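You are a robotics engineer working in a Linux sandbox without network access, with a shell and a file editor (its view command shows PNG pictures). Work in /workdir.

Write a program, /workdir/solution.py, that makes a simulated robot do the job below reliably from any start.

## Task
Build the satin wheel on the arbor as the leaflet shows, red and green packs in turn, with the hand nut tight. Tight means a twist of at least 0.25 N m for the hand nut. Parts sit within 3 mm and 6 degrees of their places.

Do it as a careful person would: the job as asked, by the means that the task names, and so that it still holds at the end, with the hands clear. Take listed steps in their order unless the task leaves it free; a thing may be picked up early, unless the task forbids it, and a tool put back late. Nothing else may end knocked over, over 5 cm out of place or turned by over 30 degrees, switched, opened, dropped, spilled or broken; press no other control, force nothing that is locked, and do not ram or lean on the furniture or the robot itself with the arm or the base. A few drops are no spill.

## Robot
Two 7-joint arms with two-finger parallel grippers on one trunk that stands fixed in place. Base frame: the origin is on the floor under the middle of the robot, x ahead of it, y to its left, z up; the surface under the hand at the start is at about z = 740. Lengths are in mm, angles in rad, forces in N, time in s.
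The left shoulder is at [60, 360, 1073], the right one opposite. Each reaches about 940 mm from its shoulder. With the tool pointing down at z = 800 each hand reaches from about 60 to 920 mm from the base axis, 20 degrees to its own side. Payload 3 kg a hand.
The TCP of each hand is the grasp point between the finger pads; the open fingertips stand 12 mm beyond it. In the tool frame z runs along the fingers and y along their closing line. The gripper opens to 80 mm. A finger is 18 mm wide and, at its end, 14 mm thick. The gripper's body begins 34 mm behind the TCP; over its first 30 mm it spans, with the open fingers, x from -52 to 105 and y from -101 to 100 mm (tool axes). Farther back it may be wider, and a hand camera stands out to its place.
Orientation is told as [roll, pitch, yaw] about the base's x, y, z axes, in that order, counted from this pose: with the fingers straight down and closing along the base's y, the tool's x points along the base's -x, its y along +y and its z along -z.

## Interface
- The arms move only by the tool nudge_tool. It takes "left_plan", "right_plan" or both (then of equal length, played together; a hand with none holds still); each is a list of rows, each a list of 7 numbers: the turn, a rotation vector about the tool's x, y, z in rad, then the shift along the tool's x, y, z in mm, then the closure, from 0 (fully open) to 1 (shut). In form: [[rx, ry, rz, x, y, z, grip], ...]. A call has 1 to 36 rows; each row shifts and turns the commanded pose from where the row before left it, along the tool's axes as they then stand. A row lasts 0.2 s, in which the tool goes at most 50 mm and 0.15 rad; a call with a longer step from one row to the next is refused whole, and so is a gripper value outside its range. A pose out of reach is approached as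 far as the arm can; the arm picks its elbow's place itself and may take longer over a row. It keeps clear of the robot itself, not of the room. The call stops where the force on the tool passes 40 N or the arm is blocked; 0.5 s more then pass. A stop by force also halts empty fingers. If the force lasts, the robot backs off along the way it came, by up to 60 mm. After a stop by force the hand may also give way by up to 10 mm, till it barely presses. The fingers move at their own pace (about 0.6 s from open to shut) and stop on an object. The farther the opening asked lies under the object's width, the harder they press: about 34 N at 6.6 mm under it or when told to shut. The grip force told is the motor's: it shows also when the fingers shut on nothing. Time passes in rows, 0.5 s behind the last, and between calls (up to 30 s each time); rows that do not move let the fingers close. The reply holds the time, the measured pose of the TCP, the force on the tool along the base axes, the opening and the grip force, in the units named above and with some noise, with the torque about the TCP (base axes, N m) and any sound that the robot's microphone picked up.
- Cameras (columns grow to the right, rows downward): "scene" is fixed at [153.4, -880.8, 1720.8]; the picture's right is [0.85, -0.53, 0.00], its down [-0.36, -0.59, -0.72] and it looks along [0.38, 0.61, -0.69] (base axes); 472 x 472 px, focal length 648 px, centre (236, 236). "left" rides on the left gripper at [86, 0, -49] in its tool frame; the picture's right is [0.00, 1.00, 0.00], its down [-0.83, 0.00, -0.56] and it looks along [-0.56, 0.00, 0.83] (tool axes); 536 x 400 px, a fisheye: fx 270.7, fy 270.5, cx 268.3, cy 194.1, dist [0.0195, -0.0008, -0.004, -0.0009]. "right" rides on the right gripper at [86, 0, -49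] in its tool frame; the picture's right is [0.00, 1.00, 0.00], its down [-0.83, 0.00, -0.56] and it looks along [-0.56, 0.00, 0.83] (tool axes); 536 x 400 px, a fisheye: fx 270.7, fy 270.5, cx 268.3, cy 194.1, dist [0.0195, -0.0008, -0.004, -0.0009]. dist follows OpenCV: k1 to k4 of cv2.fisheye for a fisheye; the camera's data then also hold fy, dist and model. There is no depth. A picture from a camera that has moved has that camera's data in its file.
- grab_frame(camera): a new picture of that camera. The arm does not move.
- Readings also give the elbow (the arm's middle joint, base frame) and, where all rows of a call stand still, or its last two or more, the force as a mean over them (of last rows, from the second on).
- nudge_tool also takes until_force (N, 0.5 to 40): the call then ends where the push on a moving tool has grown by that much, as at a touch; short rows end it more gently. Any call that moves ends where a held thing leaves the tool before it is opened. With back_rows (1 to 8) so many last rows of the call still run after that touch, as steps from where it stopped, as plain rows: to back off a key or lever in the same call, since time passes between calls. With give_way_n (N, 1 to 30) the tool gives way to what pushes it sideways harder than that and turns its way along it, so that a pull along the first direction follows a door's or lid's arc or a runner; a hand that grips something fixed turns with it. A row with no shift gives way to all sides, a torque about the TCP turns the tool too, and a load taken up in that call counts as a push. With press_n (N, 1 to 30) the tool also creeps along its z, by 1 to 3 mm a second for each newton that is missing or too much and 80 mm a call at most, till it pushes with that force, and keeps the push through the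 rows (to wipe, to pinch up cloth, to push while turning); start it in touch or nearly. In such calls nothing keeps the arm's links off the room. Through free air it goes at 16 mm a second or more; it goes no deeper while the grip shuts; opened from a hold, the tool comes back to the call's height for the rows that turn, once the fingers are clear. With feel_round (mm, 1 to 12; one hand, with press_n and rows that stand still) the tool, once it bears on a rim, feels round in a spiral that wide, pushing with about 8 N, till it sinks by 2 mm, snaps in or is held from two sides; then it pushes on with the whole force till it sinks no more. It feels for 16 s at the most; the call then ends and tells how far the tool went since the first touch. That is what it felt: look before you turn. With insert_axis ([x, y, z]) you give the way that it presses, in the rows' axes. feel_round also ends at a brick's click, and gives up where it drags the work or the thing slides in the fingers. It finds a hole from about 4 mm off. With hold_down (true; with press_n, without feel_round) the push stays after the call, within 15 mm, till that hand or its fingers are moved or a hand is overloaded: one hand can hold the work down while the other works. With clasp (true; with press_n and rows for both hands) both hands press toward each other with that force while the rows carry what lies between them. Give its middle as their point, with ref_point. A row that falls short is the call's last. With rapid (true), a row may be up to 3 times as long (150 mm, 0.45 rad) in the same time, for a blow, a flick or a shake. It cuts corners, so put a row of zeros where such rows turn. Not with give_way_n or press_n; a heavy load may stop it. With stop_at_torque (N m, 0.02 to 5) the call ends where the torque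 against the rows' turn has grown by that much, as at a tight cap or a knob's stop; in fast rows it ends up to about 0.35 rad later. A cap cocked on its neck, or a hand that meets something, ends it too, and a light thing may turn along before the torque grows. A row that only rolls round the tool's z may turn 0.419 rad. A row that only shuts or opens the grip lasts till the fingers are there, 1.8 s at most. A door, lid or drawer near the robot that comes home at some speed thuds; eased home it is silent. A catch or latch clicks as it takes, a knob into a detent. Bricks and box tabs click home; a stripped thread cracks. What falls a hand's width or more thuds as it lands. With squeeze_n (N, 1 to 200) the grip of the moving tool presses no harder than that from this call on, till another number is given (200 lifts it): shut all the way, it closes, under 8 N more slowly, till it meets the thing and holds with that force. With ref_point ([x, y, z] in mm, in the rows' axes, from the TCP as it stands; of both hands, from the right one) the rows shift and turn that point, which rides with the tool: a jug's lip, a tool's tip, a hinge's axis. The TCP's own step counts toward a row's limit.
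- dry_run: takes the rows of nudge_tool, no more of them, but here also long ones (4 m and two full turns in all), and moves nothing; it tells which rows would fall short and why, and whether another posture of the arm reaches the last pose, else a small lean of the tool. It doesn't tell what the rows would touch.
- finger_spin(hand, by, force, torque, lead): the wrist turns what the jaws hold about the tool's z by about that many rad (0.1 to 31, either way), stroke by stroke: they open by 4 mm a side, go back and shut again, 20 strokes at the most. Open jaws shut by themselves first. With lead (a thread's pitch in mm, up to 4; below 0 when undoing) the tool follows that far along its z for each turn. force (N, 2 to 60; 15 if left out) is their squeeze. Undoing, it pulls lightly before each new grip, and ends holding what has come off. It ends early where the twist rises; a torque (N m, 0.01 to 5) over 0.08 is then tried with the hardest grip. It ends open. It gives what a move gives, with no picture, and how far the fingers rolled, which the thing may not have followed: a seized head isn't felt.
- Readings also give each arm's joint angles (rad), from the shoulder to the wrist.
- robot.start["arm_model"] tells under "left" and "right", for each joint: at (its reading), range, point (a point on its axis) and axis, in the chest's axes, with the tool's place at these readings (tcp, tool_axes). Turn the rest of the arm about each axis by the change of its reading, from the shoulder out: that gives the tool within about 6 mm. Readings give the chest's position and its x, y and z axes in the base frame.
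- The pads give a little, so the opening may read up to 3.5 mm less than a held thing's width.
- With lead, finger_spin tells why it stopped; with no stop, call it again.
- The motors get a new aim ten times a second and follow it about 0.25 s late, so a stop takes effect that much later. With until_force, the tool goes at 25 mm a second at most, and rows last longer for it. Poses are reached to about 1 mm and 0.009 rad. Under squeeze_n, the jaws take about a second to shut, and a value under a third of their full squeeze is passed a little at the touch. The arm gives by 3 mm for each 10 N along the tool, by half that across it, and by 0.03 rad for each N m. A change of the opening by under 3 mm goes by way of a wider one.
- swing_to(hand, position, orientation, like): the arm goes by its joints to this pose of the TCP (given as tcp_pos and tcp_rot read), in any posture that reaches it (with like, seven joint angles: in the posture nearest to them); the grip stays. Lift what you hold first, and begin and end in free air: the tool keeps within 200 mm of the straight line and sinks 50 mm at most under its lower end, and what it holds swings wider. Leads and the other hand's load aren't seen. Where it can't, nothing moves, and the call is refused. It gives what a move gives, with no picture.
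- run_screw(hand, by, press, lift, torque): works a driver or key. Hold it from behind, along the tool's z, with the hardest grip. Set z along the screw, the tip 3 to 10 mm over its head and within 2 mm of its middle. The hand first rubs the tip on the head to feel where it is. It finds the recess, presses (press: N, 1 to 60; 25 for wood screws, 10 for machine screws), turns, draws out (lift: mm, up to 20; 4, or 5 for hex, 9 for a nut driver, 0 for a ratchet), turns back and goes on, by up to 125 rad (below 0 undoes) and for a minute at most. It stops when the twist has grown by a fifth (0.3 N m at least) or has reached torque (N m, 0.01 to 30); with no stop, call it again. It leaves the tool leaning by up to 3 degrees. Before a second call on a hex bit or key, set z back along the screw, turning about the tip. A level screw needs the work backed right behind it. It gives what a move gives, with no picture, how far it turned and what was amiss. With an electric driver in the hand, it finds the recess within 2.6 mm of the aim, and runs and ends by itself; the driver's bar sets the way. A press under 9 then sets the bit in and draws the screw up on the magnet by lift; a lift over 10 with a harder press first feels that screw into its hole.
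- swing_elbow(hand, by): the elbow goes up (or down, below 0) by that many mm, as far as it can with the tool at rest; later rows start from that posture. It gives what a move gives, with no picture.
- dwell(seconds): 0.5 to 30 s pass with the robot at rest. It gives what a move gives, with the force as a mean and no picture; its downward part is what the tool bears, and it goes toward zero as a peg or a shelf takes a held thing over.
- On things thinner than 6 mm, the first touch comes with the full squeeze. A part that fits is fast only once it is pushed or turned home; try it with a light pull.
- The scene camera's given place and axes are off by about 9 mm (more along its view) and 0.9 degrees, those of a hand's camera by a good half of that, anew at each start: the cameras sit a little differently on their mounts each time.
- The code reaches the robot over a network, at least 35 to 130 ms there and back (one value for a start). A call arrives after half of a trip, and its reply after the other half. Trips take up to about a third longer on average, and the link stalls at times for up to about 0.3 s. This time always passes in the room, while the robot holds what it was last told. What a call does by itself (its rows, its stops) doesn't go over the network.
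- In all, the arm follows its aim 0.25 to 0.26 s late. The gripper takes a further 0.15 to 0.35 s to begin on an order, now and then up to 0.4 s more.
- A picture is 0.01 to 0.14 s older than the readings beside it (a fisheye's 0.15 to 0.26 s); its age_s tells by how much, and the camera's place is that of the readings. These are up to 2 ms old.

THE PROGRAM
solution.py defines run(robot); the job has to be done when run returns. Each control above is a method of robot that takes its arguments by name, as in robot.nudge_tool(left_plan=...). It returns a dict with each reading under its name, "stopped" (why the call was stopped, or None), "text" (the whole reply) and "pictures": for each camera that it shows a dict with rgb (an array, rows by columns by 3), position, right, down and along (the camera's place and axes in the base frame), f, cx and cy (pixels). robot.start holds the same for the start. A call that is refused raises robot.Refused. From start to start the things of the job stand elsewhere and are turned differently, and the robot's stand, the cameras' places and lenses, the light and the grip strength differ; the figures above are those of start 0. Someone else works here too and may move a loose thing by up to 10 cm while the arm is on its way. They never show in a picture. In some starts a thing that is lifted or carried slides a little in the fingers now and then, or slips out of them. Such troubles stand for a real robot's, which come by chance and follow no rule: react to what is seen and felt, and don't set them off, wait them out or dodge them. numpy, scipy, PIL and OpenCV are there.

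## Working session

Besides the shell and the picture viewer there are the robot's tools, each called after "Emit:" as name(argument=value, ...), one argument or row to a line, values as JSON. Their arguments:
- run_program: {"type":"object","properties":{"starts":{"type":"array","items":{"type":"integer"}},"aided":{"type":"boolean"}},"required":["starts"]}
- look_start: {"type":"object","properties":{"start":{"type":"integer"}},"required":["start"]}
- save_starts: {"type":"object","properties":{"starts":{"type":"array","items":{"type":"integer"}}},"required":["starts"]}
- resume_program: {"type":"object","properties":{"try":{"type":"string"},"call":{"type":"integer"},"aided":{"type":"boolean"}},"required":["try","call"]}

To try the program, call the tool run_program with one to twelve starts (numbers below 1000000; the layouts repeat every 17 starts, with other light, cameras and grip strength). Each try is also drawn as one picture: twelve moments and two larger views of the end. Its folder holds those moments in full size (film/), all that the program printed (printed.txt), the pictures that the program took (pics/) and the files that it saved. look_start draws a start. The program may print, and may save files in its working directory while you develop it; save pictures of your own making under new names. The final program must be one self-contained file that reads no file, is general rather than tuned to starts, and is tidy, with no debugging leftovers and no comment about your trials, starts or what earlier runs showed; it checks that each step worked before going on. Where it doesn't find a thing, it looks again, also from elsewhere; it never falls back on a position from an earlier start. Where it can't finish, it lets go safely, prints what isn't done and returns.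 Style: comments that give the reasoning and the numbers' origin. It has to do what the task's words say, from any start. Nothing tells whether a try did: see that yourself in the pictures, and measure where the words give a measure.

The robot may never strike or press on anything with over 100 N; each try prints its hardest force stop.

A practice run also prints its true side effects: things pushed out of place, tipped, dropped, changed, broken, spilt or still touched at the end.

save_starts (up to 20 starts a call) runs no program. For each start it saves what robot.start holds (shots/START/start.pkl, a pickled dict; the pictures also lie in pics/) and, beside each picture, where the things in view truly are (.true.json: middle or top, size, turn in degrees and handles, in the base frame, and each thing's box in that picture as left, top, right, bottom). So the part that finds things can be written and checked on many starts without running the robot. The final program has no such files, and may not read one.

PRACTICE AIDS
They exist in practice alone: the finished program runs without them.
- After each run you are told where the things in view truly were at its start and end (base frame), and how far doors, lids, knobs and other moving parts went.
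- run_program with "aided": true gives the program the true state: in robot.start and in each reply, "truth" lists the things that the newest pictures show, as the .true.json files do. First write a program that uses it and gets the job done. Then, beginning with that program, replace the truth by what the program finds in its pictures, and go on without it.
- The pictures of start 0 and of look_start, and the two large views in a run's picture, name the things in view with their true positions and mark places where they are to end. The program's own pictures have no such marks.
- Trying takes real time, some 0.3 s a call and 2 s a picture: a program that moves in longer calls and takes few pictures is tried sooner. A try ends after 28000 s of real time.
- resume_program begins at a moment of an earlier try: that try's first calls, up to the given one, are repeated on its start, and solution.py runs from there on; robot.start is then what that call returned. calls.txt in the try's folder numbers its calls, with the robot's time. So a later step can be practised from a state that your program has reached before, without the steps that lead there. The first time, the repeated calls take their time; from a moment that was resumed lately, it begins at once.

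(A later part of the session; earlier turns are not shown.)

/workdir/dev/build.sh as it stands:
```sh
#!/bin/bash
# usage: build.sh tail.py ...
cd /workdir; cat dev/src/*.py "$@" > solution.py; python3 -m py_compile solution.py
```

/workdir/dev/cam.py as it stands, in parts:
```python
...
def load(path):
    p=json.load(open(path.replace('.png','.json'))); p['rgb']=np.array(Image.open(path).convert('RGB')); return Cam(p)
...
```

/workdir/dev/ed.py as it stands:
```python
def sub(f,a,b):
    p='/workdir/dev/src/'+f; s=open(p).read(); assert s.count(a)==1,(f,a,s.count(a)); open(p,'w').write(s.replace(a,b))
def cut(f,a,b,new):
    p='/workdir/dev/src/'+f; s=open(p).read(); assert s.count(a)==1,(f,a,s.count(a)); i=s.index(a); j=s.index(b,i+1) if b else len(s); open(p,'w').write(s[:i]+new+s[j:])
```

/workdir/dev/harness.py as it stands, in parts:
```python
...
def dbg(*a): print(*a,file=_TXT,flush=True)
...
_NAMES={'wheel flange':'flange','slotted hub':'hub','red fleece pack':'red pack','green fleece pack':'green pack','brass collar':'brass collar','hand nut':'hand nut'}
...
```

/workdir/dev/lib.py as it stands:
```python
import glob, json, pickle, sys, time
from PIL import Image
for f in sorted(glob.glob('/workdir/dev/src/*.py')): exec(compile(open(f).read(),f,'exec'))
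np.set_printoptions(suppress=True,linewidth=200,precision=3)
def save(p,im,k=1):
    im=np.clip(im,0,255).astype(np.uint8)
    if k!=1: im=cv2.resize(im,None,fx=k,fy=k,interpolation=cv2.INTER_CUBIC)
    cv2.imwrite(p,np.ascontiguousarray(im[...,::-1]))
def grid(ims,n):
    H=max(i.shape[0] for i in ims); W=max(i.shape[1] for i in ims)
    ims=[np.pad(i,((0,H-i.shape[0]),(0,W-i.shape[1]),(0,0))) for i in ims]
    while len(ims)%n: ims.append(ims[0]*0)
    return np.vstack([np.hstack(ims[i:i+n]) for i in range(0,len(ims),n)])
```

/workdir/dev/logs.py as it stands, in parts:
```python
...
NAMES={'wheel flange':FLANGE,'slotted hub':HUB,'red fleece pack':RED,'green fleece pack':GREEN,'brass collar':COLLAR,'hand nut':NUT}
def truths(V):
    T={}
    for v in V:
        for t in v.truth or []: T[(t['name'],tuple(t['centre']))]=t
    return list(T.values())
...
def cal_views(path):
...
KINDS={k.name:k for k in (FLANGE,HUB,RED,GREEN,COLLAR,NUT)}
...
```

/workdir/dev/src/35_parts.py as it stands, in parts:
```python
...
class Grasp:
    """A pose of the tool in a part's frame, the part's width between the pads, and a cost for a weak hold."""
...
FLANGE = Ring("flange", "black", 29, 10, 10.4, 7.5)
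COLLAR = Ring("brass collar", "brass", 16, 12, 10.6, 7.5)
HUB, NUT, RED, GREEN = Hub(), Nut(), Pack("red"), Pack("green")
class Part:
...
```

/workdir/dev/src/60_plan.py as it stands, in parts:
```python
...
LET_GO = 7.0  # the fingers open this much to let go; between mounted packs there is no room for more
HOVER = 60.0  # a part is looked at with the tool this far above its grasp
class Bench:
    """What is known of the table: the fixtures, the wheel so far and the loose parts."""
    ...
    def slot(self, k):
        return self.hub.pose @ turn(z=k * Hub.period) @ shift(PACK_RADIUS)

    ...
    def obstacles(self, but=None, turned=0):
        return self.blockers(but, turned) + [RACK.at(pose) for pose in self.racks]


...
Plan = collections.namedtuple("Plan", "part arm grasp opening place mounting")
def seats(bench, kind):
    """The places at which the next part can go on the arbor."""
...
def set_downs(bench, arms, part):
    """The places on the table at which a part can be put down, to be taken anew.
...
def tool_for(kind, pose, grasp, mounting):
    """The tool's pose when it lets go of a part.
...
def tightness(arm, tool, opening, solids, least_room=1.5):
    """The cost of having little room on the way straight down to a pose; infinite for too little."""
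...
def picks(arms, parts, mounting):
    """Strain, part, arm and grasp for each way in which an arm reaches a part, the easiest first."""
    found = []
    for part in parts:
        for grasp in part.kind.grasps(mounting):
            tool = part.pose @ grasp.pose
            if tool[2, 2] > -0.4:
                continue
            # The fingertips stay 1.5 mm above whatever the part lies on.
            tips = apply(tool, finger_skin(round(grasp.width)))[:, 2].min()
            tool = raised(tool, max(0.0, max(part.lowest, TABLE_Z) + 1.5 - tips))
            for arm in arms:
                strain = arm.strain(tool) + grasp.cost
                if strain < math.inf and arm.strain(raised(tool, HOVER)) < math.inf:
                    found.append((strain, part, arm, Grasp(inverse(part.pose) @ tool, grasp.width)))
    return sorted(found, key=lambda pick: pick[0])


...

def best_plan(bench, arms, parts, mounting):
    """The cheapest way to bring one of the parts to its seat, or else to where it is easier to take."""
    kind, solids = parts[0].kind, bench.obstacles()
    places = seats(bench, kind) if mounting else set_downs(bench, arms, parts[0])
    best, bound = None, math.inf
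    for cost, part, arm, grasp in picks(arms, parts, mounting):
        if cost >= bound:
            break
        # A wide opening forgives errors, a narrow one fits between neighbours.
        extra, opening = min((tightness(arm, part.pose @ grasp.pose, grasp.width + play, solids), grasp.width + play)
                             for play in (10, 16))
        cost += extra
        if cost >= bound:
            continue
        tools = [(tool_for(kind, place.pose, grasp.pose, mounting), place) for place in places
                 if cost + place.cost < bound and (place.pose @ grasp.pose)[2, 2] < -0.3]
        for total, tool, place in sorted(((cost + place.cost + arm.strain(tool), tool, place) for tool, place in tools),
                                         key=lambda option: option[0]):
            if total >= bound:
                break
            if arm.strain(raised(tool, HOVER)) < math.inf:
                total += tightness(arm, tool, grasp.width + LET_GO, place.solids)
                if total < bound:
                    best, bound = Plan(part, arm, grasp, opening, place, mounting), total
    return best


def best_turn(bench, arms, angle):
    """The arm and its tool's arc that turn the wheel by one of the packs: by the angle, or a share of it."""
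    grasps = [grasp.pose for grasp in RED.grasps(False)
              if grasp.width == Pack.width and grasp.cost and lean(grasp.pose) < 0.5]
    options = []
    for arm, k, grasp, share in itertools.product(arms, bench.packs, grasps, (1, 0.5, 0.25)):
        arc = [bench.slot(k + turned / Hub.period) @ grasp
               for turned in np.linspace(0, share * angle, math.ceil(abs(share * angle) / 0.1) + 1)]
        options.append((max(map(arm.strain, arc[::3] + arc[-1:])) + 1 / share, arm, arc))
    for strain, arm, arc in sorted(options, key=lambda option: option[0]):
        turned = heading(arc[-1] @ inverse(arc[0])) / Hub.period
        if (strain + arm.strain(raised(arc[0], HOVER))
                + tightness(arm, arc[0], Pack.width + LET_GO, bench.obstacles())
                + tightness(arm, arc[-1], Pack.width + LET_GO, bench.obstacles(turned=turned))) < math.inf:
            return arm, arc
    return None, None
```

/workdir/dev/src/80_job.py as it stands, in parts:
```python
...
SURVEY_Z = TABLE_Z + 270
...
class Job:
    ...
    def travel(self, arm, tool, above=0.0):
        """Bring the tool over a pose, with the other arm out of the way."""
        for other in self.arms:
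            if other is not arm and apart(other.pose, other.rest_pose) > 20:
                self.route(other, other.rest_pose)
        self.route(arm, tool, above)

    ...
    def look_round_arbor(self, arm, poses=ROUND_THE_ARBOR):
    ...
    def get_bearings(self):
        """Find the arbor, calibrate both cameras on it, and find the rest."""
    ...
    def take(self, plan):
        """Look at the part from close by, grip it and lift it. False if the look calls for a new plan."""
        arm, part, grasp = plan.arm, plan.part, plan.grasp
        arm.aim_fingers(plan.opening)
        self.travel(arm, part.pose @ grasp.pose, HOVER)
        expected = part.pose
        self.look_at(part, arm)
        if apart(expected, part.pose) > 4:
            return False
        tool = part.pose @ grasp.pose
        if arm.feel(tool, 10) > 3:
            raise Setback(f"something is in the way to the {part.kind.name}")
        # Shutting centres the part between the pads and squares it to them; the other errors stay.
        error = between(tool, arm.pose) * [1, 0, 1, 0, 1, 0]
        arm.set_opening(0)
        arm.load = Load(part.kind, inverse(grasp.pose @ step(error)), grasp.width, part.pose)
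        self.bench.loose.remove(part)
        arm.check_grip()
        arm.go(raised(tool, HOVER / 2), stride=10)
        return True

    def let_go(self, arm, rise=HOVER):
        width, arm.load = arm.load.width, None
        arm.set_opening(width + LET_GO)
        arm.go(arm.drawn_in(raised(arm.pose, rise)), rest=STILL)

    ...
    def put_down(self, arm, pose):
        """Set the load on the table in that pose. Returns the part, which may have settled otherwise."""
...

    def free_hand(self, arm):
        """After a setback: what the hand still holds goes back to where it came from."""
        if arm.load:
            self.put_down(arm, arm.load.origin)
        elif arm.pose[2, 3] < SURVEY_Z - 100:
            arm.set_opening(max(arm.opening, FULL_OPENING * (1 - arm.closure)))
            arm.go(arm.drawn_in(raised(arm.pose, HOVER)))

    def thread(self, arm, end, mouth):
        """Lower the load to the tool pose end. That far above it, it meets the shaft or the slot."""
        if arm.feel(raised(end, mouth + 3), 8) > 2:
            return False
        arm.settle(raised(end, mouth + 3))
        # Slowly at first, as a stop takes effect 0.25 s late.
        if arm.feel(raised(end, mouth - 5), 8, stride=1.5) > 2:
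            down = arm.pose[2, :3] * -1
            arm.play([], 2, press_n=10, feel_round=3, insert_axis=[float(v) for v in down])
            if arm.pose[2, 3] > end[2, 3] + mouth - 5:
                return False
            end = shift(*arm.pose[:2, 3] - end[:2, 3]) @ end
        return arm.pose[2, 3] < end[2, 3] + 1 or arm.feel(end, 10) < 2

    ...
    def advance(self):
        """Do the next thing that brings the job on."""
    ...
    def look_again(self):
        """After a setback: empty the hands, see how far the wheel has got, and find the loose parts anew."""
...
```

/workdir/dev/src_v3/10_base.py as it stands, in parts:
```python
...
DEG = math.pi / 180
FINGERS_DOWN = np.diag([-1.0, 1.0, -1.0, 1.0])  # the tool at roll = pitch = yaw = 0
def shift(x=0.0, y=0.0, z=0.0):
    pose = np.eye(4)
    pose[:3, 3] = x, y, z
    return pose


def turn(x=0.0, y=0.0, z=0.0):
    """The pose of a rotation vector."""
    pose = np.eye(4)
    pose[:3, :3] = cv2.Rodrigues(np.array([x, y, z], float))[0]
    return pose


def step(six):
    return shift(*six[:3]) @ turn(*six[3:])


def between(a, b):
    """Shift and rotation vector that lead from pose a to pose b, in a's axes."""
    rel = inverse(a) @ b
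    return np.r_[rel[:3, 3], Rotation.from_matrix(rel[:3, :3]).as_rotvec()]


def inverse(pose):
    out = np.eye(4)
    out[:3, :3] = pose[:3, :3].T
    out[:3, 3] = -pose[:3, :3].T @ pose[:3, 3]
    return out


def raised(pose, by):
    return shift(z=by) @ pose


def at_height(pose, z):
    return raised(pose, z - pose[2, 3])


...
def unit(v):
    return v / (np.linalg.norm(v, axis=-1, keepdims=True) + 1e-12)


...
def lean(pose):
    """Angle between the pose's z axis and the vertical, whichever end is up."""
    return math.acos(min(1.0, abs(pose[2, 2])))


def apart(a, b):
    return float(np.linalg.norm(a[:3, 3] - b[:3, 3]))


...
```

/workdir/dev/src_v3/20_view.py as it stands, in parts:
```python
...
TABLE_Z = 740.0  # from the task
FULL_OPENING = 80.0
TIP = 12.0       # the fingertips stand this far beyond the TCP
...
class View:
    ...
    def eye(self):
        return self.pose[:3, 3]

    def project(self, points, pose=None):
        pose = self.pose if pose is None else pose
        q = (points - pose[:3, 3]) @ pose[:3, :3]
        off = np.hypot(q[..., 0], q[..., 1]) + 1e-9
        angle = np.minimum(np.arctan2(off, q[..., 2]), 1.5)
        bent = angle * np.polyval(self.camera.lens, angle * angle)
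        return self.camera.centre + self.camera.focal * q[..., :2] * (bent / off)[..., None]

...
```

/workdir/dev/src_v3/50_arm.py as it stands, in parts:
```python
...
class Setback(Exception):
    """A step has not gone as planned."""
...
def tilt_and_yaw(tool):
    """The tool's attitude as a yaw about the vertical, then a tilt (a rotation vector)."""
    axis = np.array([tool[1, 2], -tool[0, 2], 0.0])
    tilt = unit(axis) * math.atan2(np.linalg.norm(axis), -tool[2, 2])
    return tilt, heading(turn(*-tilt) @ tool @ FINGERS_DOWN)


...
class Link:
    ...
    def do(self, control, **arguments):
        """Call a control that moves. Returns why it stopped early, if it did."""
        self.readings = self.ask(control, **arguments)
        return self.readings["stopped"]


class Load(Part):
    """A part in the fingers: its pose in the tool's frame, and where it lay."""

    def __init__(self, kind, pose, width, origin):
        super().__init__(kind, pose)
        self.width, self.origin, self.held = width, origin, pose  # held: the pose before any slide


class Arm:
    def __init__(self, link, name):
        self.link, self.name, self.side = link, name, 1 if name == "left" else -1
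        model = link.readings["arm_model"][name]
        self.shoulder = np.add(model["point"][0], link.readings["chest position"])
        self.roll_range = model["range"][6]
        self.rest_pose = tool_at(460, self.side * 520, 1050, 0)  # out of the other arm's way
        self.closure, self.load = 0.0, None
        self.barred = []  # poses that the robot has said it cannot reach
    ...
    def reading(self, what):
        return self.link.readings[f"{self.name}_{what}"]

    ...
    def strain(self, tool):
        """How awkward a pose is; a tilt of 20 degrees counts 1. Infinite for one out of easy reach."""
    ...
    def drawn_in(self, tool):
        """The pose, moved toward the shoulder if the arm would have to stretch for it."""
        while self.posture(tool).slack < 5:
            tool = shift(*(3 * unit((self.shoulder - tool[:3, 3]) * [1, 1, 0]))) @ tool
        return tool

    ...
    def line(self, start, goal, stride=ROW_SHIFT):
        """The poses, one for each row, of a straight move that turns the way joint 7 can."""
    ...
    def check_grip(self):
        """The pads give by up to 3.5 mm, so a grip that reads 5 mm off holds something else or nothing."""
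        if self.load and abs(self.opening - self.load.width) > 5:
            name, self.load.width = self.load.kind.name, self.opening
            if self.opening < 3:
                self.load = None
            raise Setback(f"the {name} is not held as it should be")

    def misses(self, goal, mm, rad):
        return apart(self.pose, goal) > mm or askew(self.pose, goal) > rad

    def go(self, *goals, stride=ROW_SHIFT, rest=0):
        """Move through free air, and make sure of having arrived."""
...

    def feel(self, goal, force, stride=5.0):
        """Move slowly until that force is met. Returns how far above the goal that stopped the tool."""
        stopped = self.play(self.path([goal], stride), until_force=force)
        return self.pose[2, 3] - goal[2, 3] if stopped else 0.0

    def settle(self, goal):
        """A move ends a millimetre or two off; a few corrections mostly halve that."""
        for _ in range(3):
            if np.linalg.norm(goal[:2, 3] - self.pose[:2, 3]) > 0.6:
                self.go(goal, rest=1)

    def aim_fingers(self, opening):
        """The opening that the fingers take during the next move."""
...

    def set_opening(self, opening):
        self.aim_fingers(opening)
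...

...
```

```bash
cd /workdir && sed -n '299,308p' runs/013_start13/calls.txt | cut -c1-150; grep -n "force on the tool" runs/013_start2/debug.txt | grep -v "until_force" | cut -c1-300 | head -3; awk '/^[0-9]+ nudge/ && /passes|40/ && /stopped/' runs/013_start2/debug.txt | grep -v "left the tool" | sed 's/"[a-z]* joints allow[^"]*"//' | cut -c1-330 | head -12
```

```text
299 463.9 s dry_run
300 469.3 s nudge_tool
301 469.4 s grab_frame
302 472.9 s nudge_tool
303 474.5 s nudge_tool
304 475.9 s nudge_tool
305 476.1 s dry_run
306 476.9 s nudge_tool
307 477.0 s dry_run
308 477.1 s dry_run
719 nudge l 1166.6 13 [531.3, -105.1, 752.4] [0.0, 0.004, -0.771] F [0.4, 0.5, 0.3] w 48.4 {'until_force': 10} [, 'stops so far: 1, the hardest at 40 N', 'stopped in row 13 (left hand): the force on the tool passed its limit at 40 N (the readings are from after the stop); the commanded pose is now the measured one']
747 nudge l 1202.6 8 [719.7, -21.0, 893.8] [-0.002, 0.0, -1.829] F [0.4, 1.0, 0.3] w 40.8 {'until_force': 5} [, 'stops so far: 1, the hardest at 40 N', "stopped in row 8 (left hand): the force on the tool changed by as much as was asked; the commanded pose now lies on the row's line, as far along as the tool got"]
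```

```bash
cd /workdir && cat > /tmp/tail.py <<'EOF'

def run(robot):
    np.set_printoptions(suppress=True)
    def show(r,t): print(t,r['right_tcp_pos'],r['right_grip_width'],r['right_gripper_force'],r['right_wrist_force'],r['stopped'],[ (x['centre'],x['yaw'],x['tilt']) for x in robot.grab_frame(camera='right').get('truth',[]) if 'green' in x['name'] and x['centre'][0]>860])
    r=robot.start; show(r,'start')
    pose=np.eye(4); pose[:3,:3]=Rotation.from_euler('xyz',r['right_tcp_rot']).as_matrix(); pose=pose@FINGERS_DOWN
    up=pose[2,:3]
    for k in range(4):
        r=robot.nudge_tool(right_plan=[[0,0,0,*map(float,up*10),1]]+[[0,0,0,0,0,0,1]]*2); show(r,k)
    for k in range(3):
        r=robot.dwell(seconds=1); show(r,'dwell')
EOF
dev/build.sh /tmp/tail.py
```

```text
(no output)
```

Emit:
resume_program(
  try="013_start13",
  call=303,
  aided=true,
)

```text
start 13: the program ran to its end; ended at 482 s after 15 calls; force stops 0; side effects: none; picture: runs/014_start13/film.png
truly, at the start (base frame, mm): wheel flange middle [500.0, 268.0, 745.0], turned 120.0 degrees; wheel flange middle [558.0, -121.0, 745.0], turned 37.0 degrees; slotted hub middle [562.0, 5.0, 760.0], turned 124.0 degrees; red fleece pack middle [639.0, 193.0, 760.0], turned -127.0 degrees; red fleece pack middle [497.0, 454.0, 760.0], turned -94.0 degrees; red fleece pack middle [581.0, 264.0, 760.0], turned -100.0 degrees; red fleece pack middle [776.0, 392.0, 760.0], turned -49.0 degrees; green fleece pack middle [826.0, -4.0, 760.0], turned 14.0 degrees; green fleece pack middle [819.0, -204.0, 760.0], turned -3.0 degrees; green fleece pack middle [733.0, -57.0, 760.0], turned -18.0 degrees; green fleece pack middle [919.0, -267.0, 760.0], turned 122.0 degrees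; brass collar middle [822.0, 181.0, 746.0], turned -117.0 degrees; hand nut middle [738.0, 212.0, 753.0], turned 50.0 degrees; pack rack middle [685.0, 390.0, 748.0], turned -90.0 degrees
truly, at the end (base frame, mm): wheel flange middle [720.0, 80.0, 790.0], turned 103.0 degrees; wheel flange middle [558.0, -121.0, 745.0], turned 37.0 degrees; slotted hub middle [720.0, 80.0, 815.0], turned 42.0 degrees; red fleece pack middle [724.0, 127.0, 814.0], turned 84.0 degrees; red fleece pack middle [768.0, 77.0, 814.0], turned -3.0 degrees; red fleece pack middle [672.0, 82.0, 814.0], turned 177.0 degrees; red fleece pack middle [717.0, 32.0, 814.0], turned -93.0 degrees; green fleece pack middle [752.0, 44.0, 814.0], turned -48.0 degrees; green fleece pack middle [696.0, 129.0, 788.0], turned -100.0 degrees; green fleece pack middle [684.0, 48.0, 814.0], turned -138.0 degrees; green fleece pack middle [919.0, -267.0, 760.0], turned 122.0 degrees; brass collar middle [822.0, 181.0, 746.0], turned -117.0 degrees; hand nut middle [738.0, 212.0, 753.0], turned 50.0 degrees; pack rack middle [685.0, -230.0, 748.0], turned -90.0 degrees; leaflet middle [1006.0, 33.0, 873.0], turned -89.0 degrees; pack rack middle [685.0, 390.0, 748.0], turned -90.0 degrees
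start [919.1, -266.9, 805.9] 0.0 17.3 [0.4, -0.6, -0.7] None [([919.0, -267.0, 760.0], 122.0, 0)]
0 [918.8, -266.4, 816.1] 0.0 16.8 [-0.3, -0.4, 0.7] None [([919.0, -267.0, 760.0], 122.0, 0)]
1 [919.0, -267.1, 825.4] 0.0 16.8 [0.0, 0.6, 0.3] None [([919.0, -267.0, 760.0], 122.0, 0)]
2 [918.3, -266.9, 836.2] 0.0 17.0 [-0.4, -0.6, 0.1] None [([919.0, -267.0, 760.0], 122.0, 0)]
3 [918.2, -266.9, 846.3] 0.0 17.0 [1.0, 0.9, -0.3] None [([919.0, -267.0, 760.0], 122.0, 0)]
dwell [918.2, -266.9, 846.2] 0.0 16.8 [0.3, -0.8, 1.1] None [([919.0, -267.0, 760.0], 122.0, 0)]
dwell [918.2, -266.9, 846.2] 0.0 16.6 [-0.1, -1.2, -0.3] None [([919.0, -267.0, 760.0], 122.0, 0)]
dwell [918.2, -267.0, 846.2] 0.0 17.0 [0.7, -0.5, -0.5] None [([919.0, -267.0, 760.0], 122.0, 0)]
```

```bash
cd /workdir && python3 - <<'EOF'
exec(open('dev/logs.py').read())
import os
for r in ['012_start1','012_start15','013_start12','013_start13','013_start5','013_start2','011_start10']:
    F=[]
    with open(f'runs/{r}/rec.pkl','rb') as f:
        while True:
            try: c,k,x=pickle.load(f)
            except EOFError: break
            for h in ('left','right'):
                if c=='nudge_tool' and h+'_plan' in k and len(k[h+'_plan'])==1 and k[h+'_plan'][0][6]==1: F.append((h[0],round(x[h+'_grip_width']),round(x[h+'_gripper_force'])))
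    print(r,F[:14])
EOF
cat > /tmp/tail.py <<'EOF'

def run(robot):
    np.set_printoptions(suppress=True)
    job=Job(robot); arm=job.arms[1]
    def truth(): return [x for x in robot.grab_frame(camera='right').get('truth',[]) if 'green' in x['name'] and x['centre'][0]>860]
    def show(t): print(t,arm.pose[:3,3].round(1),arm.opening,arm.reading('gripper_force'),[(x['centre'],x['yaw'],x['tilt']) for x in truth()])
    p=Part(GREEN,shift(919,-267,740)@turn(z=122*DEG))
    for trial in range(3):
        c=[q for q in picks([arm],[p],False) if q[3].width==60 and abs(lean(p.pose@q[3].pose)-30*DEG)<DEG]
        g=c[0][3]; tool=p.pose@g.pose
        arm.aim_fingers(76); arm.go(raised(tool,120)); arm.go(raised(tool,60),rest=2)
        arm.feel(tool,10); arm.set_opening(0); show('shut')
        arm.go(raised(tool,30),stride=10); show('lifted')
        for k in range(2): job.link.do('dwell',seconds=1); show('dwell')
        if arm.opening<55: break
        arm.go(raised(tool,100)); show('high')
        if arm.opening<55: break
        arm.go(raised(tool,30)); arm.feel(tool,5); arm.set_opening(70); arm.go(raised(tool,60),rest=2)
        t=truth()[0]; p=Part(GREEN,shift(*t['centre'][:2],740)@turn(z=t['yaw']*DEG))
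EOF
dev/build.sh /tmp/tail.py
```

```text
012_start1 [('l', 58, 31), ('l', 57, 31), ('l', 57, 31), ('l', 58, 31), ('l', 58, 31), ('l', 31, 32), ('l', 60, 31), ('l', 60, 31), ('l', 15, 31), ('l', 15, 32), ('l', 16, 31), ('l', 16, 31), ('l', 15, 31), ('l', 15, 31)]
012_start15 [('r', 57, 31), ('r', 57, 31), ('l', 58, 31), ('l', 58, 31), ('l', 15, 31), ('l', 15, 30), ('l', 15, 31), ('l', 15, 30), ('l', 16, 31), ('l', 16, 31), ('l', 15, 30), ('r', 15, 32), ('r', 15, 32), ('r', 15, 31)]
013_start12 [('r', 41, 42), ('r', 57, 42), ('r', 57, 42), ('r', 58, 42), ('r', 58, 42), ('l', 15, 42), ('l', 15, 42), ('l', 15, 42), ('l', 15, 42), ('l', 15, 42), ('r', 15, 42), ('r', 15, 42), ('r', 60, 42), ('r', 60, 42)]
013_start13 [('l', 16, 22), ('r', 16, 22), ('r', 16, 22), ('l', 58, 22), ('l', 58, 22), ('l', 58, 22), ('l', 58, 22), ('l', 16, 22), ('l', 16, 22), ('l', 16, 22), ('l', 16, 22), ('l', 15, 22), ('l', 15, 22), ('l', 16, 22)]
013_start5 [('r', 16, 26), ('r', 57, 26), ('r', 57, 26), ('l', 58, 26), ('l', 58, 26), ('l', 16, 26), ('l', 16, 26), ('r', 16, 26), ('r', 16, 26), ('l', 16, 26), ('l', 16, 27), ('l', 16, 26), ('l', 16, 26), ('l', 16, 26)]
013_start2 [('l', 15, 41), ('r', 41, 41), ('r', 58, 41), ('r', 58, 41), ('r', 58, 41), ('r', 58, 41), ('r', 15, 41), ('r', 15, 41), ('l', 16, 41), ('l', 16, 42), ('l', 15, 41), ('l', 15, 40), ('l', 15, 40), ('l', 15, 41)]
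011_start10 [('r', 58, 24), ('r', 58, 24), ('r', 58, 24), ('r', 58, 24), ('l', 16, 25), ('l', 16, 24), ('l', 16, 24), ('l', 16, 24), ('l', 16, 24), ('l', 16, 24), ('l', 16, 24), ('l', 16, 24), ('l', 16, 24), ('l', 15, 24)]
```

Emit:
run_program(
  starts=[13],
  aided=true,
)

```text
start 13: the program ran to its end; ended at 60 s after 54 calls; force stops 0; side effects: none; picture: runs/015_start13/film.png
truly, at the start (base frame, mm): wheel flange middle [500.0, 268.0, 745.0], turned 120.0 degrees; wheel flange middle [558.0, -121.0, 745.0], turned 37.0 degrees; slotted hub middle [562.0, 5.0, 760.0], turned 124.0 degrees; red fleece pack middle [639.0, 193.0, 760.0], turned -127.0 degrees; red fleece pack middle [497.0, 454.0, 760.0], turned -94.0 degrees; red fleece pack middle [581.0, 264.0, 760.0], turned -100.0 degrees; red fleece pack middle [776.0, 392.0, 760.0], turned -49.0 degrees; green fleece pack middle [826.0, -4.0, 760.0], turned 14.0 degrees; green fleece pack middle [819.0, -204.0, 760.0], turned -3.0 degrees; green fleece pack middle [733.0, -57.0, 760.0], turned -18.0 degrees; green fleece pack middle [919.0, -267.0, 760.0], turned 122.0 degrees; brass collar middle [822.0, 181.0, 746.0], turned -117.0 degrees; hand nut middle [738.0, 212.0, 753.0], turned 50.0 degrees; pack rack middle [685.0, 390.0, 748.0], turned -90.0 degrees
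truly, at the end (base frame, mm): wheel flange middle [500.0, 268.0, 745.0], turned 120.0 degrees; wheel flange middle [558.0, -121.0, 745.0], turned 37.0 degrees; slotted hub middle [562.0, 5.0, 760.0], turned 124.0 degrees; red fleece pack middle [639.0, 193.0, 760.0], turned -127.0 degrees; red fleece pack middle [497.0, 454.0, 760.0], turned -94.0 degrees; red fleece pack middle [581.0, 264.0, 760.0], turned -100.0 degrees; red fleece pack middle [776.0, 392.0, 760.0], turned -49.0 degrees; green fleece pack middle [826.0, -4.0, 760.0], turned 14.0 degrees; green fleece pack middle [819.0, -204.0, 760.0], turned -3.0 degrees; green fleece pack middle [733.0, -57.0, 760.0], turned -18.0 degrees; green fleece pack middle [919.0, -269.0, 760.0], turned 122.0 degrees; brass collar middle [822.0, 181.0, 746.0], turned -117.0 degrees; hand nut middle [738.0, 212.0, 753.0], turned 50.0 degrees; pack rack middle [685.0, -230.0, 748.0], turned -90.0 degrees; leaflet middle [1006.0, 33.0, 873.0], turned -89.0 degrees; pack rack middle [685.0, 390.0, 748.0], turned -90.0 degrees
shut [ 916.6 -268.3  764.6] 60.2 22.4 [([919.0, -267.0, 760.0], 122.0, 0)]
lifted [ 916.2 -269.2  794.7] 60.2 22.7 [([918.0, -268.0, 790.0], 121.0, 0)]
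dwell [ 916.3 -269.3  794.7] 60.2 22.4 [([919.0, -268.0, 790.0], 121.0, 0)]
dwell [ 916.3 -269.3  794.7] 60.2 22.5 [([919.0, -268.0, 790.0], 121.0, 0)]
high [ 916.5 -269.   864.9] 60.2 22.0 [([919.0, -267.0, 860.0], 122.0, 0)]
shut [ 917.1 -270.3  765.5] 60.1 22.6 [([920.0, -269.0, 760.0], 122.0, 0)]
lifted [ 915.7 -269.   794.8] 60.1 22.1 [([918.0, -267.0, 789.0], 122.0, 0)]
dwell [ 915.8 -269.   794.8] 60.1 22.4 [([918.0, -267.0, 789.0], 122.0, 0)]
dwell [ 915.8 -269.   794.8] 60.1 21.7 [([918.0, -267.0, 789.0], 122.0, 0)]
high [ 916.5 -270.4  864.7] 60.1 21.6 [([919.0, -269.0, 859.0], 122.0, 0)]
shut [ 916.2 -269.6  763.8] 59.9 22.2 [([919.0, -268.0, 760.0], 122.0, 0)]
lifted [ 916.  -270.3  795.8] 59.9 21.8 [([919.0, -268.0, 792.0], 122.0, 1)]
dwell [ 916.  -270.   795.5] 59.9 22.5 [([919.0, -268.0, 792.0], 122.0, 1)]
dwell [ 916.1 -270.   795.5] 59.9 21.9 [([919.0, -268.0, 792.0], 122.0, 1)]
high [ 915.7 -268.2  864.6] 59.9 22.0 [([918.0, -267.0, 861.0], 122.0, 0)]
```

```bash
cd /workdir && cat > /tmp/e.py <<'EOF'
exec(open('/workdir/dev/ed.py').read())
cut('50_arm.py','class Load(Part):','class Arm:','''class Load(Part):
    """A part in the fingers, with its pose in the tool's frame."""

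    def __init__(self, kind, pose, width):
        super().__init__(kind, pose)
        self.width, self.held = width, pose  # held: the pose before any slide


''')
cut('50_arm.py','''        if self.load and abs(self.opening''','''    def misses(''','''        if self.load and abs(self.opening - self.load.width) > 5:
            self.link.do("dwell", seconds=1)  # the fingers may still be on their way
            name, self.load.width = self.load.kind.name, self.opening
            if self.opening < 3:
                self.load = None
            raise Setback(f"the {name} " + ("is not held as it should be" if self.load else "is not in the fingers"))

''')
cut('50_arm.py','''    def feel(''','''    def settle(''','''    def feel(self, goal, force, stride=5.0):
        """Move slowly until that force is met. Returns how far from the goal that stopped the tool.

        Touching something hard at full stride gives a jolt of 40 N, so the last 4 mm go slower.
        """
        start = self.pose
        near = start @ step(between(start, goal) * max(0.0, 1 - 4 / (apart(start, goal) + 1e-6)))
        stopped = self.play(self.line(start, near, stride) + self.line(near, goal, 1.5), until_force=force)
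        return apart(self.pose, goal) if stopped else 0.0

''')
sub('60_plan.py','''            # The fingertips stay 1.5 mm above''','''            # The fingertips stay 2 mm above''')
sub('60_plan.py','''max(part.lowest, TABLE_Z) + 1.5 - tips''','''max(part.lowest, TABLE_Z) + 2 - tips''')
cut('60_plan.py','''def best_plan(''','''def best_turn(''','''def best_target(arm, kind, grasp, places, mounting, bound=math.inf):
    """The cheapest of the places for a part in that grasp, and its cost; no place if none is under the bound."""
    options, best = [], None
    for place in places:
        if place.cost < bound and (place.pose @ grasp.pose)[2, 2] < -0.3:
            tool = tool_for(kind, place.pose, grasp.pose, mounting)
            options.append((place.cost + arm.strain(tool), tool, place))
    for cost, tool, place in sorted(options, key=lambda option: option[0]):
        if cost < bound and arm.strain(raised(tool, HOVER)) < math.inf:
            cost += tightness(arm, tool, grasp.width + LET_GO, place.solids)
            best, bound = (place, cost) if cost < bound else (best, bound)
    return best, bound


def best_plan(bench, arms, parts, mounting):
    """The cheapest way to bring one of the parts to its seat, or else to where it is easier to take."""
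    kind, solids = parts[0].kind, bench.obstacles()
    places = seats(bench, kind) if mounting else set_downs(bench, arms, parts[0])
    best, bound = None, math.inf
    for cost, part, arm, grasp in picks(arms, parts, mounting):
        if cost >= bound:
            break
        # A wide opening forgives errors, a narrow one fits between neighbours.
        extra, opening = min((tightness(arm, part.pose @ grasp.pose, grasp.width + play, solids), grasp.width + play)
                             for play in (10, 16))
        if cost + extra < bound:
            place, rest = best_target(arm, kind, grasp, places, mounting, bound - cost - extra)
            if place:
                best, bound = Plan(part, arm, grasp, opening, place, mounting), cost + extra + rest
    return best


''')
sub('80_job.py',''', grasp.width, part.pose)''',''', grasp.width)''')
cut('80_job.py','''    def free_hand(''','''    def thread(''','''    def free_hand(self, arm):
        """After a setback: put down what the hand still holds, and lift it clear."""
        load = arm.load
        if load:
            places = set_downs(self.bench, self.arms, Part(load.kind, arm.pose @ load.held))
            place = best_target(arm, load.kind, Grasp(inverse(load.held), load.width), places, False)[0]
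            if place:
                self.put_down(arm, place.pose)
            else:
                arm.feel(at_height(arm.pose, TABLE_Z + TIP), 5)
                self.let_go(arm)
        elif arm.pose[2, 3] < SURVEY_Z - 100:
            arm.set_opening(max(arm.opening, FULL_OPENING * (1 - arm.closure)))
            arm.go(arm.drawn_in(raised(arm.pose, HOVER)))

''')
EOF
python3 /tmp/e.py; python3 dev/t15.py 12 13; grep -n "feel(" dev/src/*.py | cut -c1-170
```

```text
12 5s H [haR0>0 t0 w42] H flR0 huL0 reL0 reL0 [reL0>0 t0 w16] reR0 [reR24>56 t0 w60] reR0 grR0 grR0 grL15 grR24 flL0 brR0 haR0
13 6s H [reL0>0 t0 w16] H [grR24>24 t0 w16] H [grR0>0 t0 w16] flL0 huL0 reL0 reL0 reL0 T-90/-90 reL0 grL0 grL0 grR0 [grR30>20 t0 w60] grL0 flL0 brL0 haL0
dev/src/50_arm.py:188:    def feel(self, goal, force, stride=5.0):
dev/src/80_job.py:189:        if arm.feel(tool, 10) > 3:
dev/src/80_job.py:221:        if not arm.feel(raised(tool, 4), 6):
dev/src/80_job.py:222:            arm.feel(raised(tool, -1.5), 4, stride=1.5)
dev/src/80_job.py:236:                arm.feel(at_height(arm.pose, TABLE_Z + TIP), 5)
dev/src/80_job.py:244:        if arm.feel(raised(end, mouth + 3), 8) > 2:
dev/src/80_job.py:248:        if arm.feel(raised(end, mouth - 5), 8, stride=1.5) > 2:
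dev/src/80_job.py:254:        return arm.pose[2, 3] < end[2, 3] + 1 or arm.feel(end, 10) < 2
dev/src/80_job.py:296:        arm.feel(raised(axis, start - 8), 5, stride=1.5)
dev/src/80_job.py:319:        if arm.feel(tool, 10) > 3:
dev/src/80_job.py:333:        if arm.feel(arc[0], 8) > 3:
```

```bash
cd /workdir && cat > /tmp/e.py <<'EOF'
exec(open('/workdir/dev/ed.py').read())
sub('50_arm.py','''        return apart(self.pose, goal) if stopped else 0.0
''','''        return (goal - self.pose)[:3, 3] @ unit((goal - start)[:3, 3]) if stopped else 0.0
''')
sub('50_arm.py','''Returns how far from the goal''','''Returns how far short of the goal''')
EOF
python3 /tmp/e.py; cat > dev/drops.py <<'EOF'

# data collection: drop parts over the wheel, take pictures
def _run(robot):
    job=Job(robot); bench=job.bench; job.get_bearings()
    seed=int(os.getcwd().split('start')[-1]); rng=np.random.default_rng(seed)
    def until(left):
        for _ in range(60):
            if len(job.todo)<=left: return
            try:
                if job.in_doubt: job.look_again(); job.in_doubt=False
                else: job.advance()
            except Setback: job.in_doubt=True
    def pictures(tag):
        arm=min(job.arms,key=lambda arm: np.linalg.norm(arm.shoulder-bench.arbor[:3,3])); n0=robot.n
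        for a in job.arms: a.aim_fingers(80)
        job.look_round_arbor(arm,((90,0,60,195),(45,0,60,195),(0,0,110,195),(-45,0,60,195),(-90,0,60,195),(-135,0,0,195),(-180,0,-20,195)))
        b=bench; pp=lambda p:(p.kind.name,p.pose)
        _CASES.append((tag,n0,robot.n,dict(arbor=b.arbor,leaflet=b.leaflet,racks=b.racks,loose=[pp(p) for p in b.loose],rings=[pp(p) for p in b.rings],packs={k:v.name for k,v in b.packs.items()}))); pickle.dump(_CASES,open('cases.pkl','wb'))
    def drop(kind,far=70,tilt=0):
        try:
            parts=[p for p in bench.loose if p.kind is kind]
            plan=best_plan(bench,job.arms,parts,True) or best_plan(bench,job.arms,parts,False)
            if not job.take(plan): return
            arm=plan.arm; tool=arm.pose; off=rng.uniform(8,far); a=rng.uniform(0,6.28)
            target=plan.place.pose@plan.grasp.pose if plan.mounting else tool
            goal=shift(bench.arbor[0,3]+off*math.cos(a),bench.arbor[1,3]+off*math.sin(a),920)@turn(y=-tilt*DEG)@turn(z=tilt_and_yaw(target)[1])@FINGERS_DOWN
            if tilt: goal=shift(-170,0,0)@goal
            job.travel(arm,arm.drawn_in(goal)); w=arm.load.width; arm.load=None; arm.set_opening(w+12); arm.play([],8)
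            t=[(x['centre'],x['yaw'],x['tilt']) for x in robot.grab_frame(camera=arm.name)['truth'] if _NAMES.get(x['name'])==kind.name]
            dbg('DROP',kind.name,round(off),t); arm.go(raised(arm.pose,30)); pictures(kind.name)
        except Setback as s: dbg('failed',s)
    if seed%4==0:
        drop(FLANGE,40); drop(HUB,50,30)
        for k in (RED,GREEN,COLLAR,NUT): drop(k,50)
    else:
        until({1:9,2:7,3:4}[seed%4])
        for k in {1:(RED,GREEN,FLANGE,GREEN,COLLAR),2:(GREEN,NUT,GREEN,COLLAR,GREEN),3:(GREEN,COLLAR,FLANGE,NUT)}[seed%4]: drop(k)
_CASES=[]
EOF
dev/build.sh dev/harness.py dev/drops.py
```

```text
(no output)
```

Emit:
run_program(
  starts=[0,9,6,7],
  aided=true,
)

```text
start 0: the program crashed; ended at 225 s after 147 calls; force stops 0; side effects: none; picture: runs/016_start0/film.png
truly, at the start (base frame, mm): wheel flange middle [788.0, 371.0, 745.0], turned 77.0 degrees; wheel flange middle [709.0, 137.0, 745.0], turned 99.0 degrees; slotted hub middle [741.0, -214.0, 760.0], turned -109.0 degrees; red fleece pack middle [789.0, 256.0, 760.0], turned 108.0 degrees; red fleece pack middle [473.0, 138.0, 760.0], turned 17.0 degrees; red fleece pack middle [550.0, 36.0, 760.0], turned 14.0 degrees; red fleece pack middle [810.0, 12.0, 760.0], turned 94.0 degrees; green fleece pack middle [712.0, -128.0, 760.0], turned -38.0 degrees; green fleece pack middle [475.0, -254.0, 760.0], turned 98.0 degrees; green fleece pack middle [585.0, -177.0, 760.0], turned 3.0 degrees; green fleece pack middle [747.0, -351.0, 760.0], turned -125.0 degrees; brass collar middle [510.0, -103.0, 746.0], turned -57.0 degrees; hand nut middle [555.0, -255.0, 753.0], turned 89.0 degrees; pack rack middle [635.0, 290.0, 748.0], turned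 -90.0 degrees; pack rack middle [635.0, -330.0, 748.0], turned -90.0 degrees
truly, at the end (base frame, mm): wheel flange middle [648.0, 87.0, 745.0], turned -5.0 degrees; wheel flange middle [709.0, 137.0, 745.0], turned 99.0 degrees; slotted hub middle [512.0, -19.0, 760.0], turned -91.0 degrees; red fleece pack middle [473.0, 138.0, 760.0], turned 17.0 degrees; red fleece pack middle [550.0, 36.0, 760.0], turned 14.0 degrees; red fleece pack middle [810.0, 12.0, 760.0], turned 94.0 degrees; green fleece pack middle [712.0, -128.0, 760.0], turned -38.0 degrees; green fleece pack middle [475.0, -254.0, 760.0], turned 98.0 degrees; green fleece pack middle [585.0, -177.0, 760.0], turned 3.0 degrees; green fleece pack middle [747.0, -351.0, 760.0], turned -125.0 degrees; brass collar middle [510.0, -103.0, 746.0], turned -57.0 degrees; hand nut middle [555.0, -255.0, 753.0], turned 89.0 degrees; leaflet middle [967.0, 7.0, 873.0], turned -90.0 degrees; pack rack middle [635.0, -330.0, 748.0], turned -90.0 degrees; pack rack middle [635.0, 290.0, 748.0], turned -90.0 degrees
Traceback (most recent call last):
  File "solution.py", line 1846, in run
    try: _run(_REC[0])
         ~~~~^^^^^^^^^
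  File "solution.py", line 1882, in _run
    for k in (RED,GREEN,COLLAR,NUT): drop(k,50)
                                     ~~~~^^^^^^
  File "solution.py", line 1870, in drop
    plan=best_plan(bench,job.arms,parts,True) or best_plan(bench,job.arms,parts,False)
         ~~~~~~~~~^^^^^^^^^^^^^^^^^^^^^^^^^^^
  File "solution.py", line 1302, in best_plan
    places = seats(bench, kind) if mounting else set_downs(bench, arms, parts[0])
             ~~~~~^^^^^^^^^^^^^
  File "solution.py", line 1185, in seats
    places.append(Place(bench.slot(k), bench.obstacles(turned=k - free), abs(angle), free, angle))
                        ~~~~~~~~~~^^^
  File "solution.py", line 1140, in slot
    return self.hub.pose @ turn(z=k * Hub.period) @ shift(PACK_RADIUS)
           ^^^^^^^^^^^^^
AttributeError: 'NoneType' object has no attribute 'pose'

start 9: the program ran to its end; ended at 475 s after 300 calls; force stops 0; side effects: wheel green2 is still touched; picture: runs/016_start9/film.png
truly, at the start (base frame, mm): wheel flange middle [646.0, 134.0, 745.0], turned 4.0 degrees; wheel flange middle [503.0, -105.0, 745.0], turned 14.0 degrees; slotted hub middle [815.0, 242.0, 760.0], turned 85.0 degrees; red fleece pack middle [820.0, 152.0, 760.0], turned -56.0 degrees; red fleece pack middle [713.0, 471.0, 760.0], turned 154.0 degrees; red fleece pack middle [592.0, 31.0, 760.0], turned 112.0 degrees; red fleece pack middle [561.0, 182.0, 760.0], turned -15.0 degrees; green fleece pack middle [803.0, -487.0, 760.0], turned -118.0 degrees; green fleece pack middle [728.0, 105.0, 760.0], turned -79.0 degrees; green fleece pack middle [496.0, -221.0, 760.0], turned -35.0 degrees; green fleece pack middle [573.0, -399.0, 760.0], turned -99.0 degrees; brass collar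 middle [723.0, -143.0, 746.0], turned 152.0 degrees; hand nut middle [616.0, -130.0, 753.0], turned -78.0 degrees; pack rack middle [685.0, 290.0, 748.0], turned -90.0 degrees; pack rack middle [685.0, -330.0, 748.0], turned -90.0 degrees
truly, at the end (base frame, mm): wheel flange middle [720.0, -20.0, 790.0], turned 2.0 degrees; wheel flange middle [799.0, 44.0, 752.0], turned -15.0 degrees; slotted hub middle [720.0, -20.0, 815.0], turned -1.0 degrees; red fleece pack middle [665.0, 130.0, 748.0], turned 143.0 degrees; red fleece pack middle [713.0, 471.0, 760.0], turned 154.0 degrees; red fleece pack middle [720.0, 28.0, 814.0], turned 89.0 degrees; red fleece pack middle [672.0, -19.0, 814.0], turned 179.0 degrees; green fleece pack middle [803.0, -487.0, 760.0], turned -118.0 degrees; green fleece pack middle [728.0, 105.0, 760.0], turned -79.0 degrees; green fleece pack middle [743.0, -157.0, 757.0], turned 66.0 degrees; green fleece pack middle [828.0, -28.0, 748.0], turned -175.0 degrees; brass collar middle [722.0, -144.0, 746.0], turned 152.0 degrees; hand nut middle [616.0, -130.0, 753.0], turned -78.0 degrees; pack rack middle [685.0, -330.0, 748.0], turned -90.0 degrees; leaflet middle [996.0, 67.0, 873.0], turned -82.0 degrees; pack rack middle [685.0, 290.0, 748.0], turned -90.0 degrees
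cpu 19 calls 300

start 6: the program ran to its end; ended at 684 s after 429 calls; force stops 0; side effects: wheel nut on the floor; picture: runs/016_start6/film.png
truly, at the start (base frame, mm): wheel flange middle [516.0, 217.0, 745.0], turned 124.0 degrees; wheel flange middle [561.0, -11.0, 745.0], turned -90.0 degrees; slotted hub middle [779.0, -33.0, 760.0], turned 167.0 degrees; red fleece pack middle [436.0, 297.0, 760.0], turned 153.0 degrees; red fleece pack middle [775.0, 224.0, 760.0], turned -37.0 degrees; red fleece pack middle [636.0, 198.0, 760.0], turned 98.0 degrees; red fleece pack middle [508.0, 411.0, 760.0], turned 89.0 degrees; green fleece pack middle [632.0, -207.0, 768.0], turned -176.0 degrees; green fleece pack middle [464.0, -188.0, 760.0], turned 20.0 degrees; green fleece pack middle [539.0, -292.0, 760.0], turned -51.0 degrees; green fleece pack middle [776.0, -159.0, 760.0], turned 92.0 degrees; brass collar middle [669.0, -71.0, 746.0], turned -126.0 degrees; hand nut middle [785.0, 110.0, 753.0], turned 67.0 degrees; pack rack middle [635.0, -230.0, 748.0], turned -90.0 degrees; pack rack middle [635.0, 390.0, 748.0], turned -90.0 degrees
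truly, at the end (base frame, mm): wheel flange middle [516.0, 217.0, 745.0], turned 124.0 degrees; wheel flange middle [670.0, 80.0, 790.0], turned -86.0 degrees; slotted hub middle [670.0, 80.0, 815.0], turned 179.0 degrees; red fleece pack middle [623.0, 81.0, 814.0], turned 179.0 degrees; red fleece pack middle [670.0, 33.0, 814.0], turned -91.0 degrees; red fleece pack middle [671.0, 128.0, 814.0], turned 90.0 degrees; red fleece pack middle [718.0, 80.0, 814.0], turned -1.0 degrees; green fleece pack middle [632.0, -207.0, 768.0], turned -176.0 degrees; green fleece pack middle [472.0, -185.0, 760.0], turned 20.0 degrees; green fleece pack middle [711.0, 183.0, 760.0], turned -87.0 degrees; green fleece pack middle [623.0, -27.0, 748.0], turned -167.0 degrees; brass collar middle [647.0, 124.0, 758.0], turned -114.0 degrees; hand nut middle [278.0, 204.0, 13.0], turned -164.0 degrees; leaflet middle [946.0, 54.0, 873.0], turned -88.0 degrees; pack rack middle [635.0, 390.0, 748.0], turned -90.0 degrees; pack rack middle [635.0, -230.0, 748.0], turned -90.0 degrees
cpu 32 calls 429

start 7: the program ran to its end; ended at 604 s after 384 calls; force stops 0; side effects: none; picture: runs/016_start7/film.png
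truly, at the start (base frame, mm): wheel flange middle [517.0, 427.0, 745.0], turned 12.0 degrees; wheel flange middle [635.0, -87.0, 745.0], turned 84.0 degrees; slotted hub middle [755.0, 208.0, 760.0], turned -77.0 degrees; red fleece pack middle [724.0, 544.0, 760.0], turned 177.0 degrees; red fleece pack middle [554.0, 237.0, 760.0], turned 97.0 degrees; red fleece pack middle [684.0, 203.0, 760.0], turned 106.0 degrees; red fleece pack middle [472.0, 216.0, 760.0], turned 6.0 degrees; green fleece pack middle [731.0, -71.0, 760.0], turned -131.0 degrees; green fleece pack middle [844.0, -220.0, 760.0], turned 38.0 degrees; green fleece pack middle [465.0, -155.0, 760.0], turned 11.0 degrees; green fleece pack middle [426.0, -55.0, 760.0], turned 130.0 degrees; brass collar middle [525.0, 141.0, 746.0], turned 24.0 degrees; hand nut middle [509.0, -28.0, 753.0], turned 35.0 degrees; pack rack middle [635.0, 390.0, 748.0], turned -90.0 degrees; pack rack middle [635.0, -230.0, 748.0], turned -90.0 degrees
truly, at the end (base frame, mm): wheel flange middle [670.0, 80.0, 790.0], turned -77.0 degrees; wheel flange middle [662.0, -28.0, 745.0], turned -106.0 degrees; slotted hub middle [670.0, 80.0, 815.0], turned -89.0 degrees; red fleece pack middle [717.0, 81.0, 814.0], turned 1.0 degrees; red fleece pack middle [622.0, 79.0, 814.0], turned -179.0 degrees; red fleece pack middle [669.0, 128.0, 814.0], turned 91.0 degrees; red fleece pack middle [669.0, 32.0, 815.0], turned -92.0 degrees; green fleece pack middle [636.0, 46.0, 814.0], turned -134.0 degrees; green fleece pack middle [726.0, -28.0, 748.0], turned -4.0 degrees; green fleece pack middle [704.0, 47.0, 814.0], turned -43.0 degrees; green fleece pack middle [635.0, 113.0, 814.0], turned 136.0 degrees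; brass collar middle [849.0, 176.0, 756.0], turned 143.0 degrees; hand nut middle [687.0, 0.0, 759.0], turned -62.0 degrees; leaflet middle [940.0, 84.0, 873.0], turned -95.0 degrees; pack rack middle [635.0, 390.0, 748.0], turned -90.0 degrees; pack rack middle [635.0, -230.0, 748.0], turned -90.0 degrees
cpu 20 calls 384
```

```bash
cd /workdir; cat > dev/cases.py <<'EOF'
exec(open('/workdir/dev/logs.py').read())
def to_bench(d):
    b=Bench(); b.arbor,b.leaflet,b.racks=d['arbor'],d['leaflet'],d['racks']
    b.loose=[Part(KINDS[k],p) for k,p in d['loose']]; b.rings=[Part(KINDS[k],p) for k,p in d['rings']]; b.packs={k:KINDS[v] for k,v in d['packs'].items()}
    b.hub=next((r for r in b.rings if r.kind is HUB),None); return b
def cases(run):
    V,arms,P,out=cal_views('runs/'+run); res=[]
    for tag,n0,n1,d in pickle.load(open(f'runs/{run}/cases.pkl','rb')):
        W=[v for v in V if n0<v.n<=n1]; b=to_bench(d); before=truths([v for v in V if v.n<n0-1][-60:])
        T=[t for t in {(t['name'],tuple(np.round(np.divide(t['centre'],6)))):t for t in truths(W)}.values() if NAMES.get(t['name']) is KINDS[tag]]
        known=[p.middle for p in b.loose+b.rings]+[Part(k,b.slot(j)).middle for j,k in b.packs.items()]+[np.array(r[3]['centre']) for r in res if r[3]]
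        T=[t for t in T if min(np.linalg.norm(m-t['centre']) for m in known)>7]
        res.append((KINDS[tag],W,b,T[0] if T else None))
    return res,list(arms.values())
EOF
cat > /tmp/t.py <<'EOF'
exec(open('dev/cases.py').read())
ims=[]
for run in ('016_start0','016_start9','016_start6','016_start7'):
    for kind,W,b,t in cases(run)[0]:
        if t is None: print(run,kind.name,'not seen'); continue
        c=np.array(t['centre']); print(run,kind.name,(c-b.arbor[:3,3]).round(),'r',round(np.hypot(*(c-b.arbor[:3,3])[:2])),'tilt',t['tilt'],len(b.packs))
        v=min(W,key=lambda v:np.linalg.norm(v.project(c)-[268,150])); q=v.project(c).astype(int); x0=np.clip(q[0]-90,0,356); y0=np.clip(q[1]-80,0,240)
        ims.append(cv2.resize(v.rgb[y0:y0+160,x0:x0+180],None,fx=1.4,fy=1.4))
save('/tmp/p.png',grid(ims,5))
EOF
python3 /tmp/t.py; grep -E "DROP|failed" runs/016_start*/debug.txt | cut -c1-60
```

```text
016_start0 flange [-22. 107.   5.] r 109 tilt 180 0
016_start0 hub [-158.    1.   20.] r 158 tilt 0 0
016_start9 red pack [-55. 150.   8.] r 160 tilt 90 2
016_start9 green pack [  22. -137.   17.] r 139 tilt 60 2
016_start9 flange [79. 64. 12.] r 102 tilt 165 2
016_start9 green pack [108.  -8.   8.] r 108 tilt 90 2
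016_start6 hand nut [-392.  124. -727.] r 411 tilt 0 4
016_start6 green pack [-198. -265.   20.] r 331 tilt 0 4
016_start6 brass collar [-23.  44.  18.] r 49 tilt 0 4
016_start6 green pack [ 41. 103.  20.] r 111 tilt 180 4
016_start7 green pack [ 66. -96.   8.] r 117 tilt 90 7
016_start7 brass collar [179.  96.  16.] r 203 tilt 123 7
016_start7 hand nut [ 17. -80.  19.] r 82 tilt 38 7
runs/016_start0/debug.txt:DROP flange 28 [([648.0, 87.0, 745
runs/016_start0/debug.txt:DROP hub 10 [([512.0, -19.0, 760.0
runs/016_start6/debug.txt:failed the green pack is not in th
runs/016_start6/debug.txt:DROP hand nut 31 [([278.0, 204.0, 
runs/016_start6/debug.txt:DROP green pack 69 [([632.0, -207.
runs/016_start6/debug.txt:DROP brass collar 50 [([647.0, 124
runs/016_start6/debug.txt:DROP green pack 50 [([632.0, -207.
runs/016_start7/debug.txt:DROP green pack 47 [([636.0, 46.0,
runs/016_start7/debug.txt:DROP brass collar 56 [([849.0, 176
runs/016_start7/debug.txt:failed the flange is not in the fi
runs/016_start7/debug.txt:DROP hand nut 8 [([687.0, 0.0, 759
runs/016_start9/debug.txt:DROP red pack 62 [([665.0, 130.0, 
runs/016_start9/debug.txt:DROP green pack 45 [([803.0, -487.
runs/016_start9/debug.txt:DROP flange 52 [([720.0, -20.0, 79
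runs/016_start9/debug.txt:DROP green pack 61 [([803.0, -487.
runs/016_start9/debug.txt:failed something is in the way to 
```

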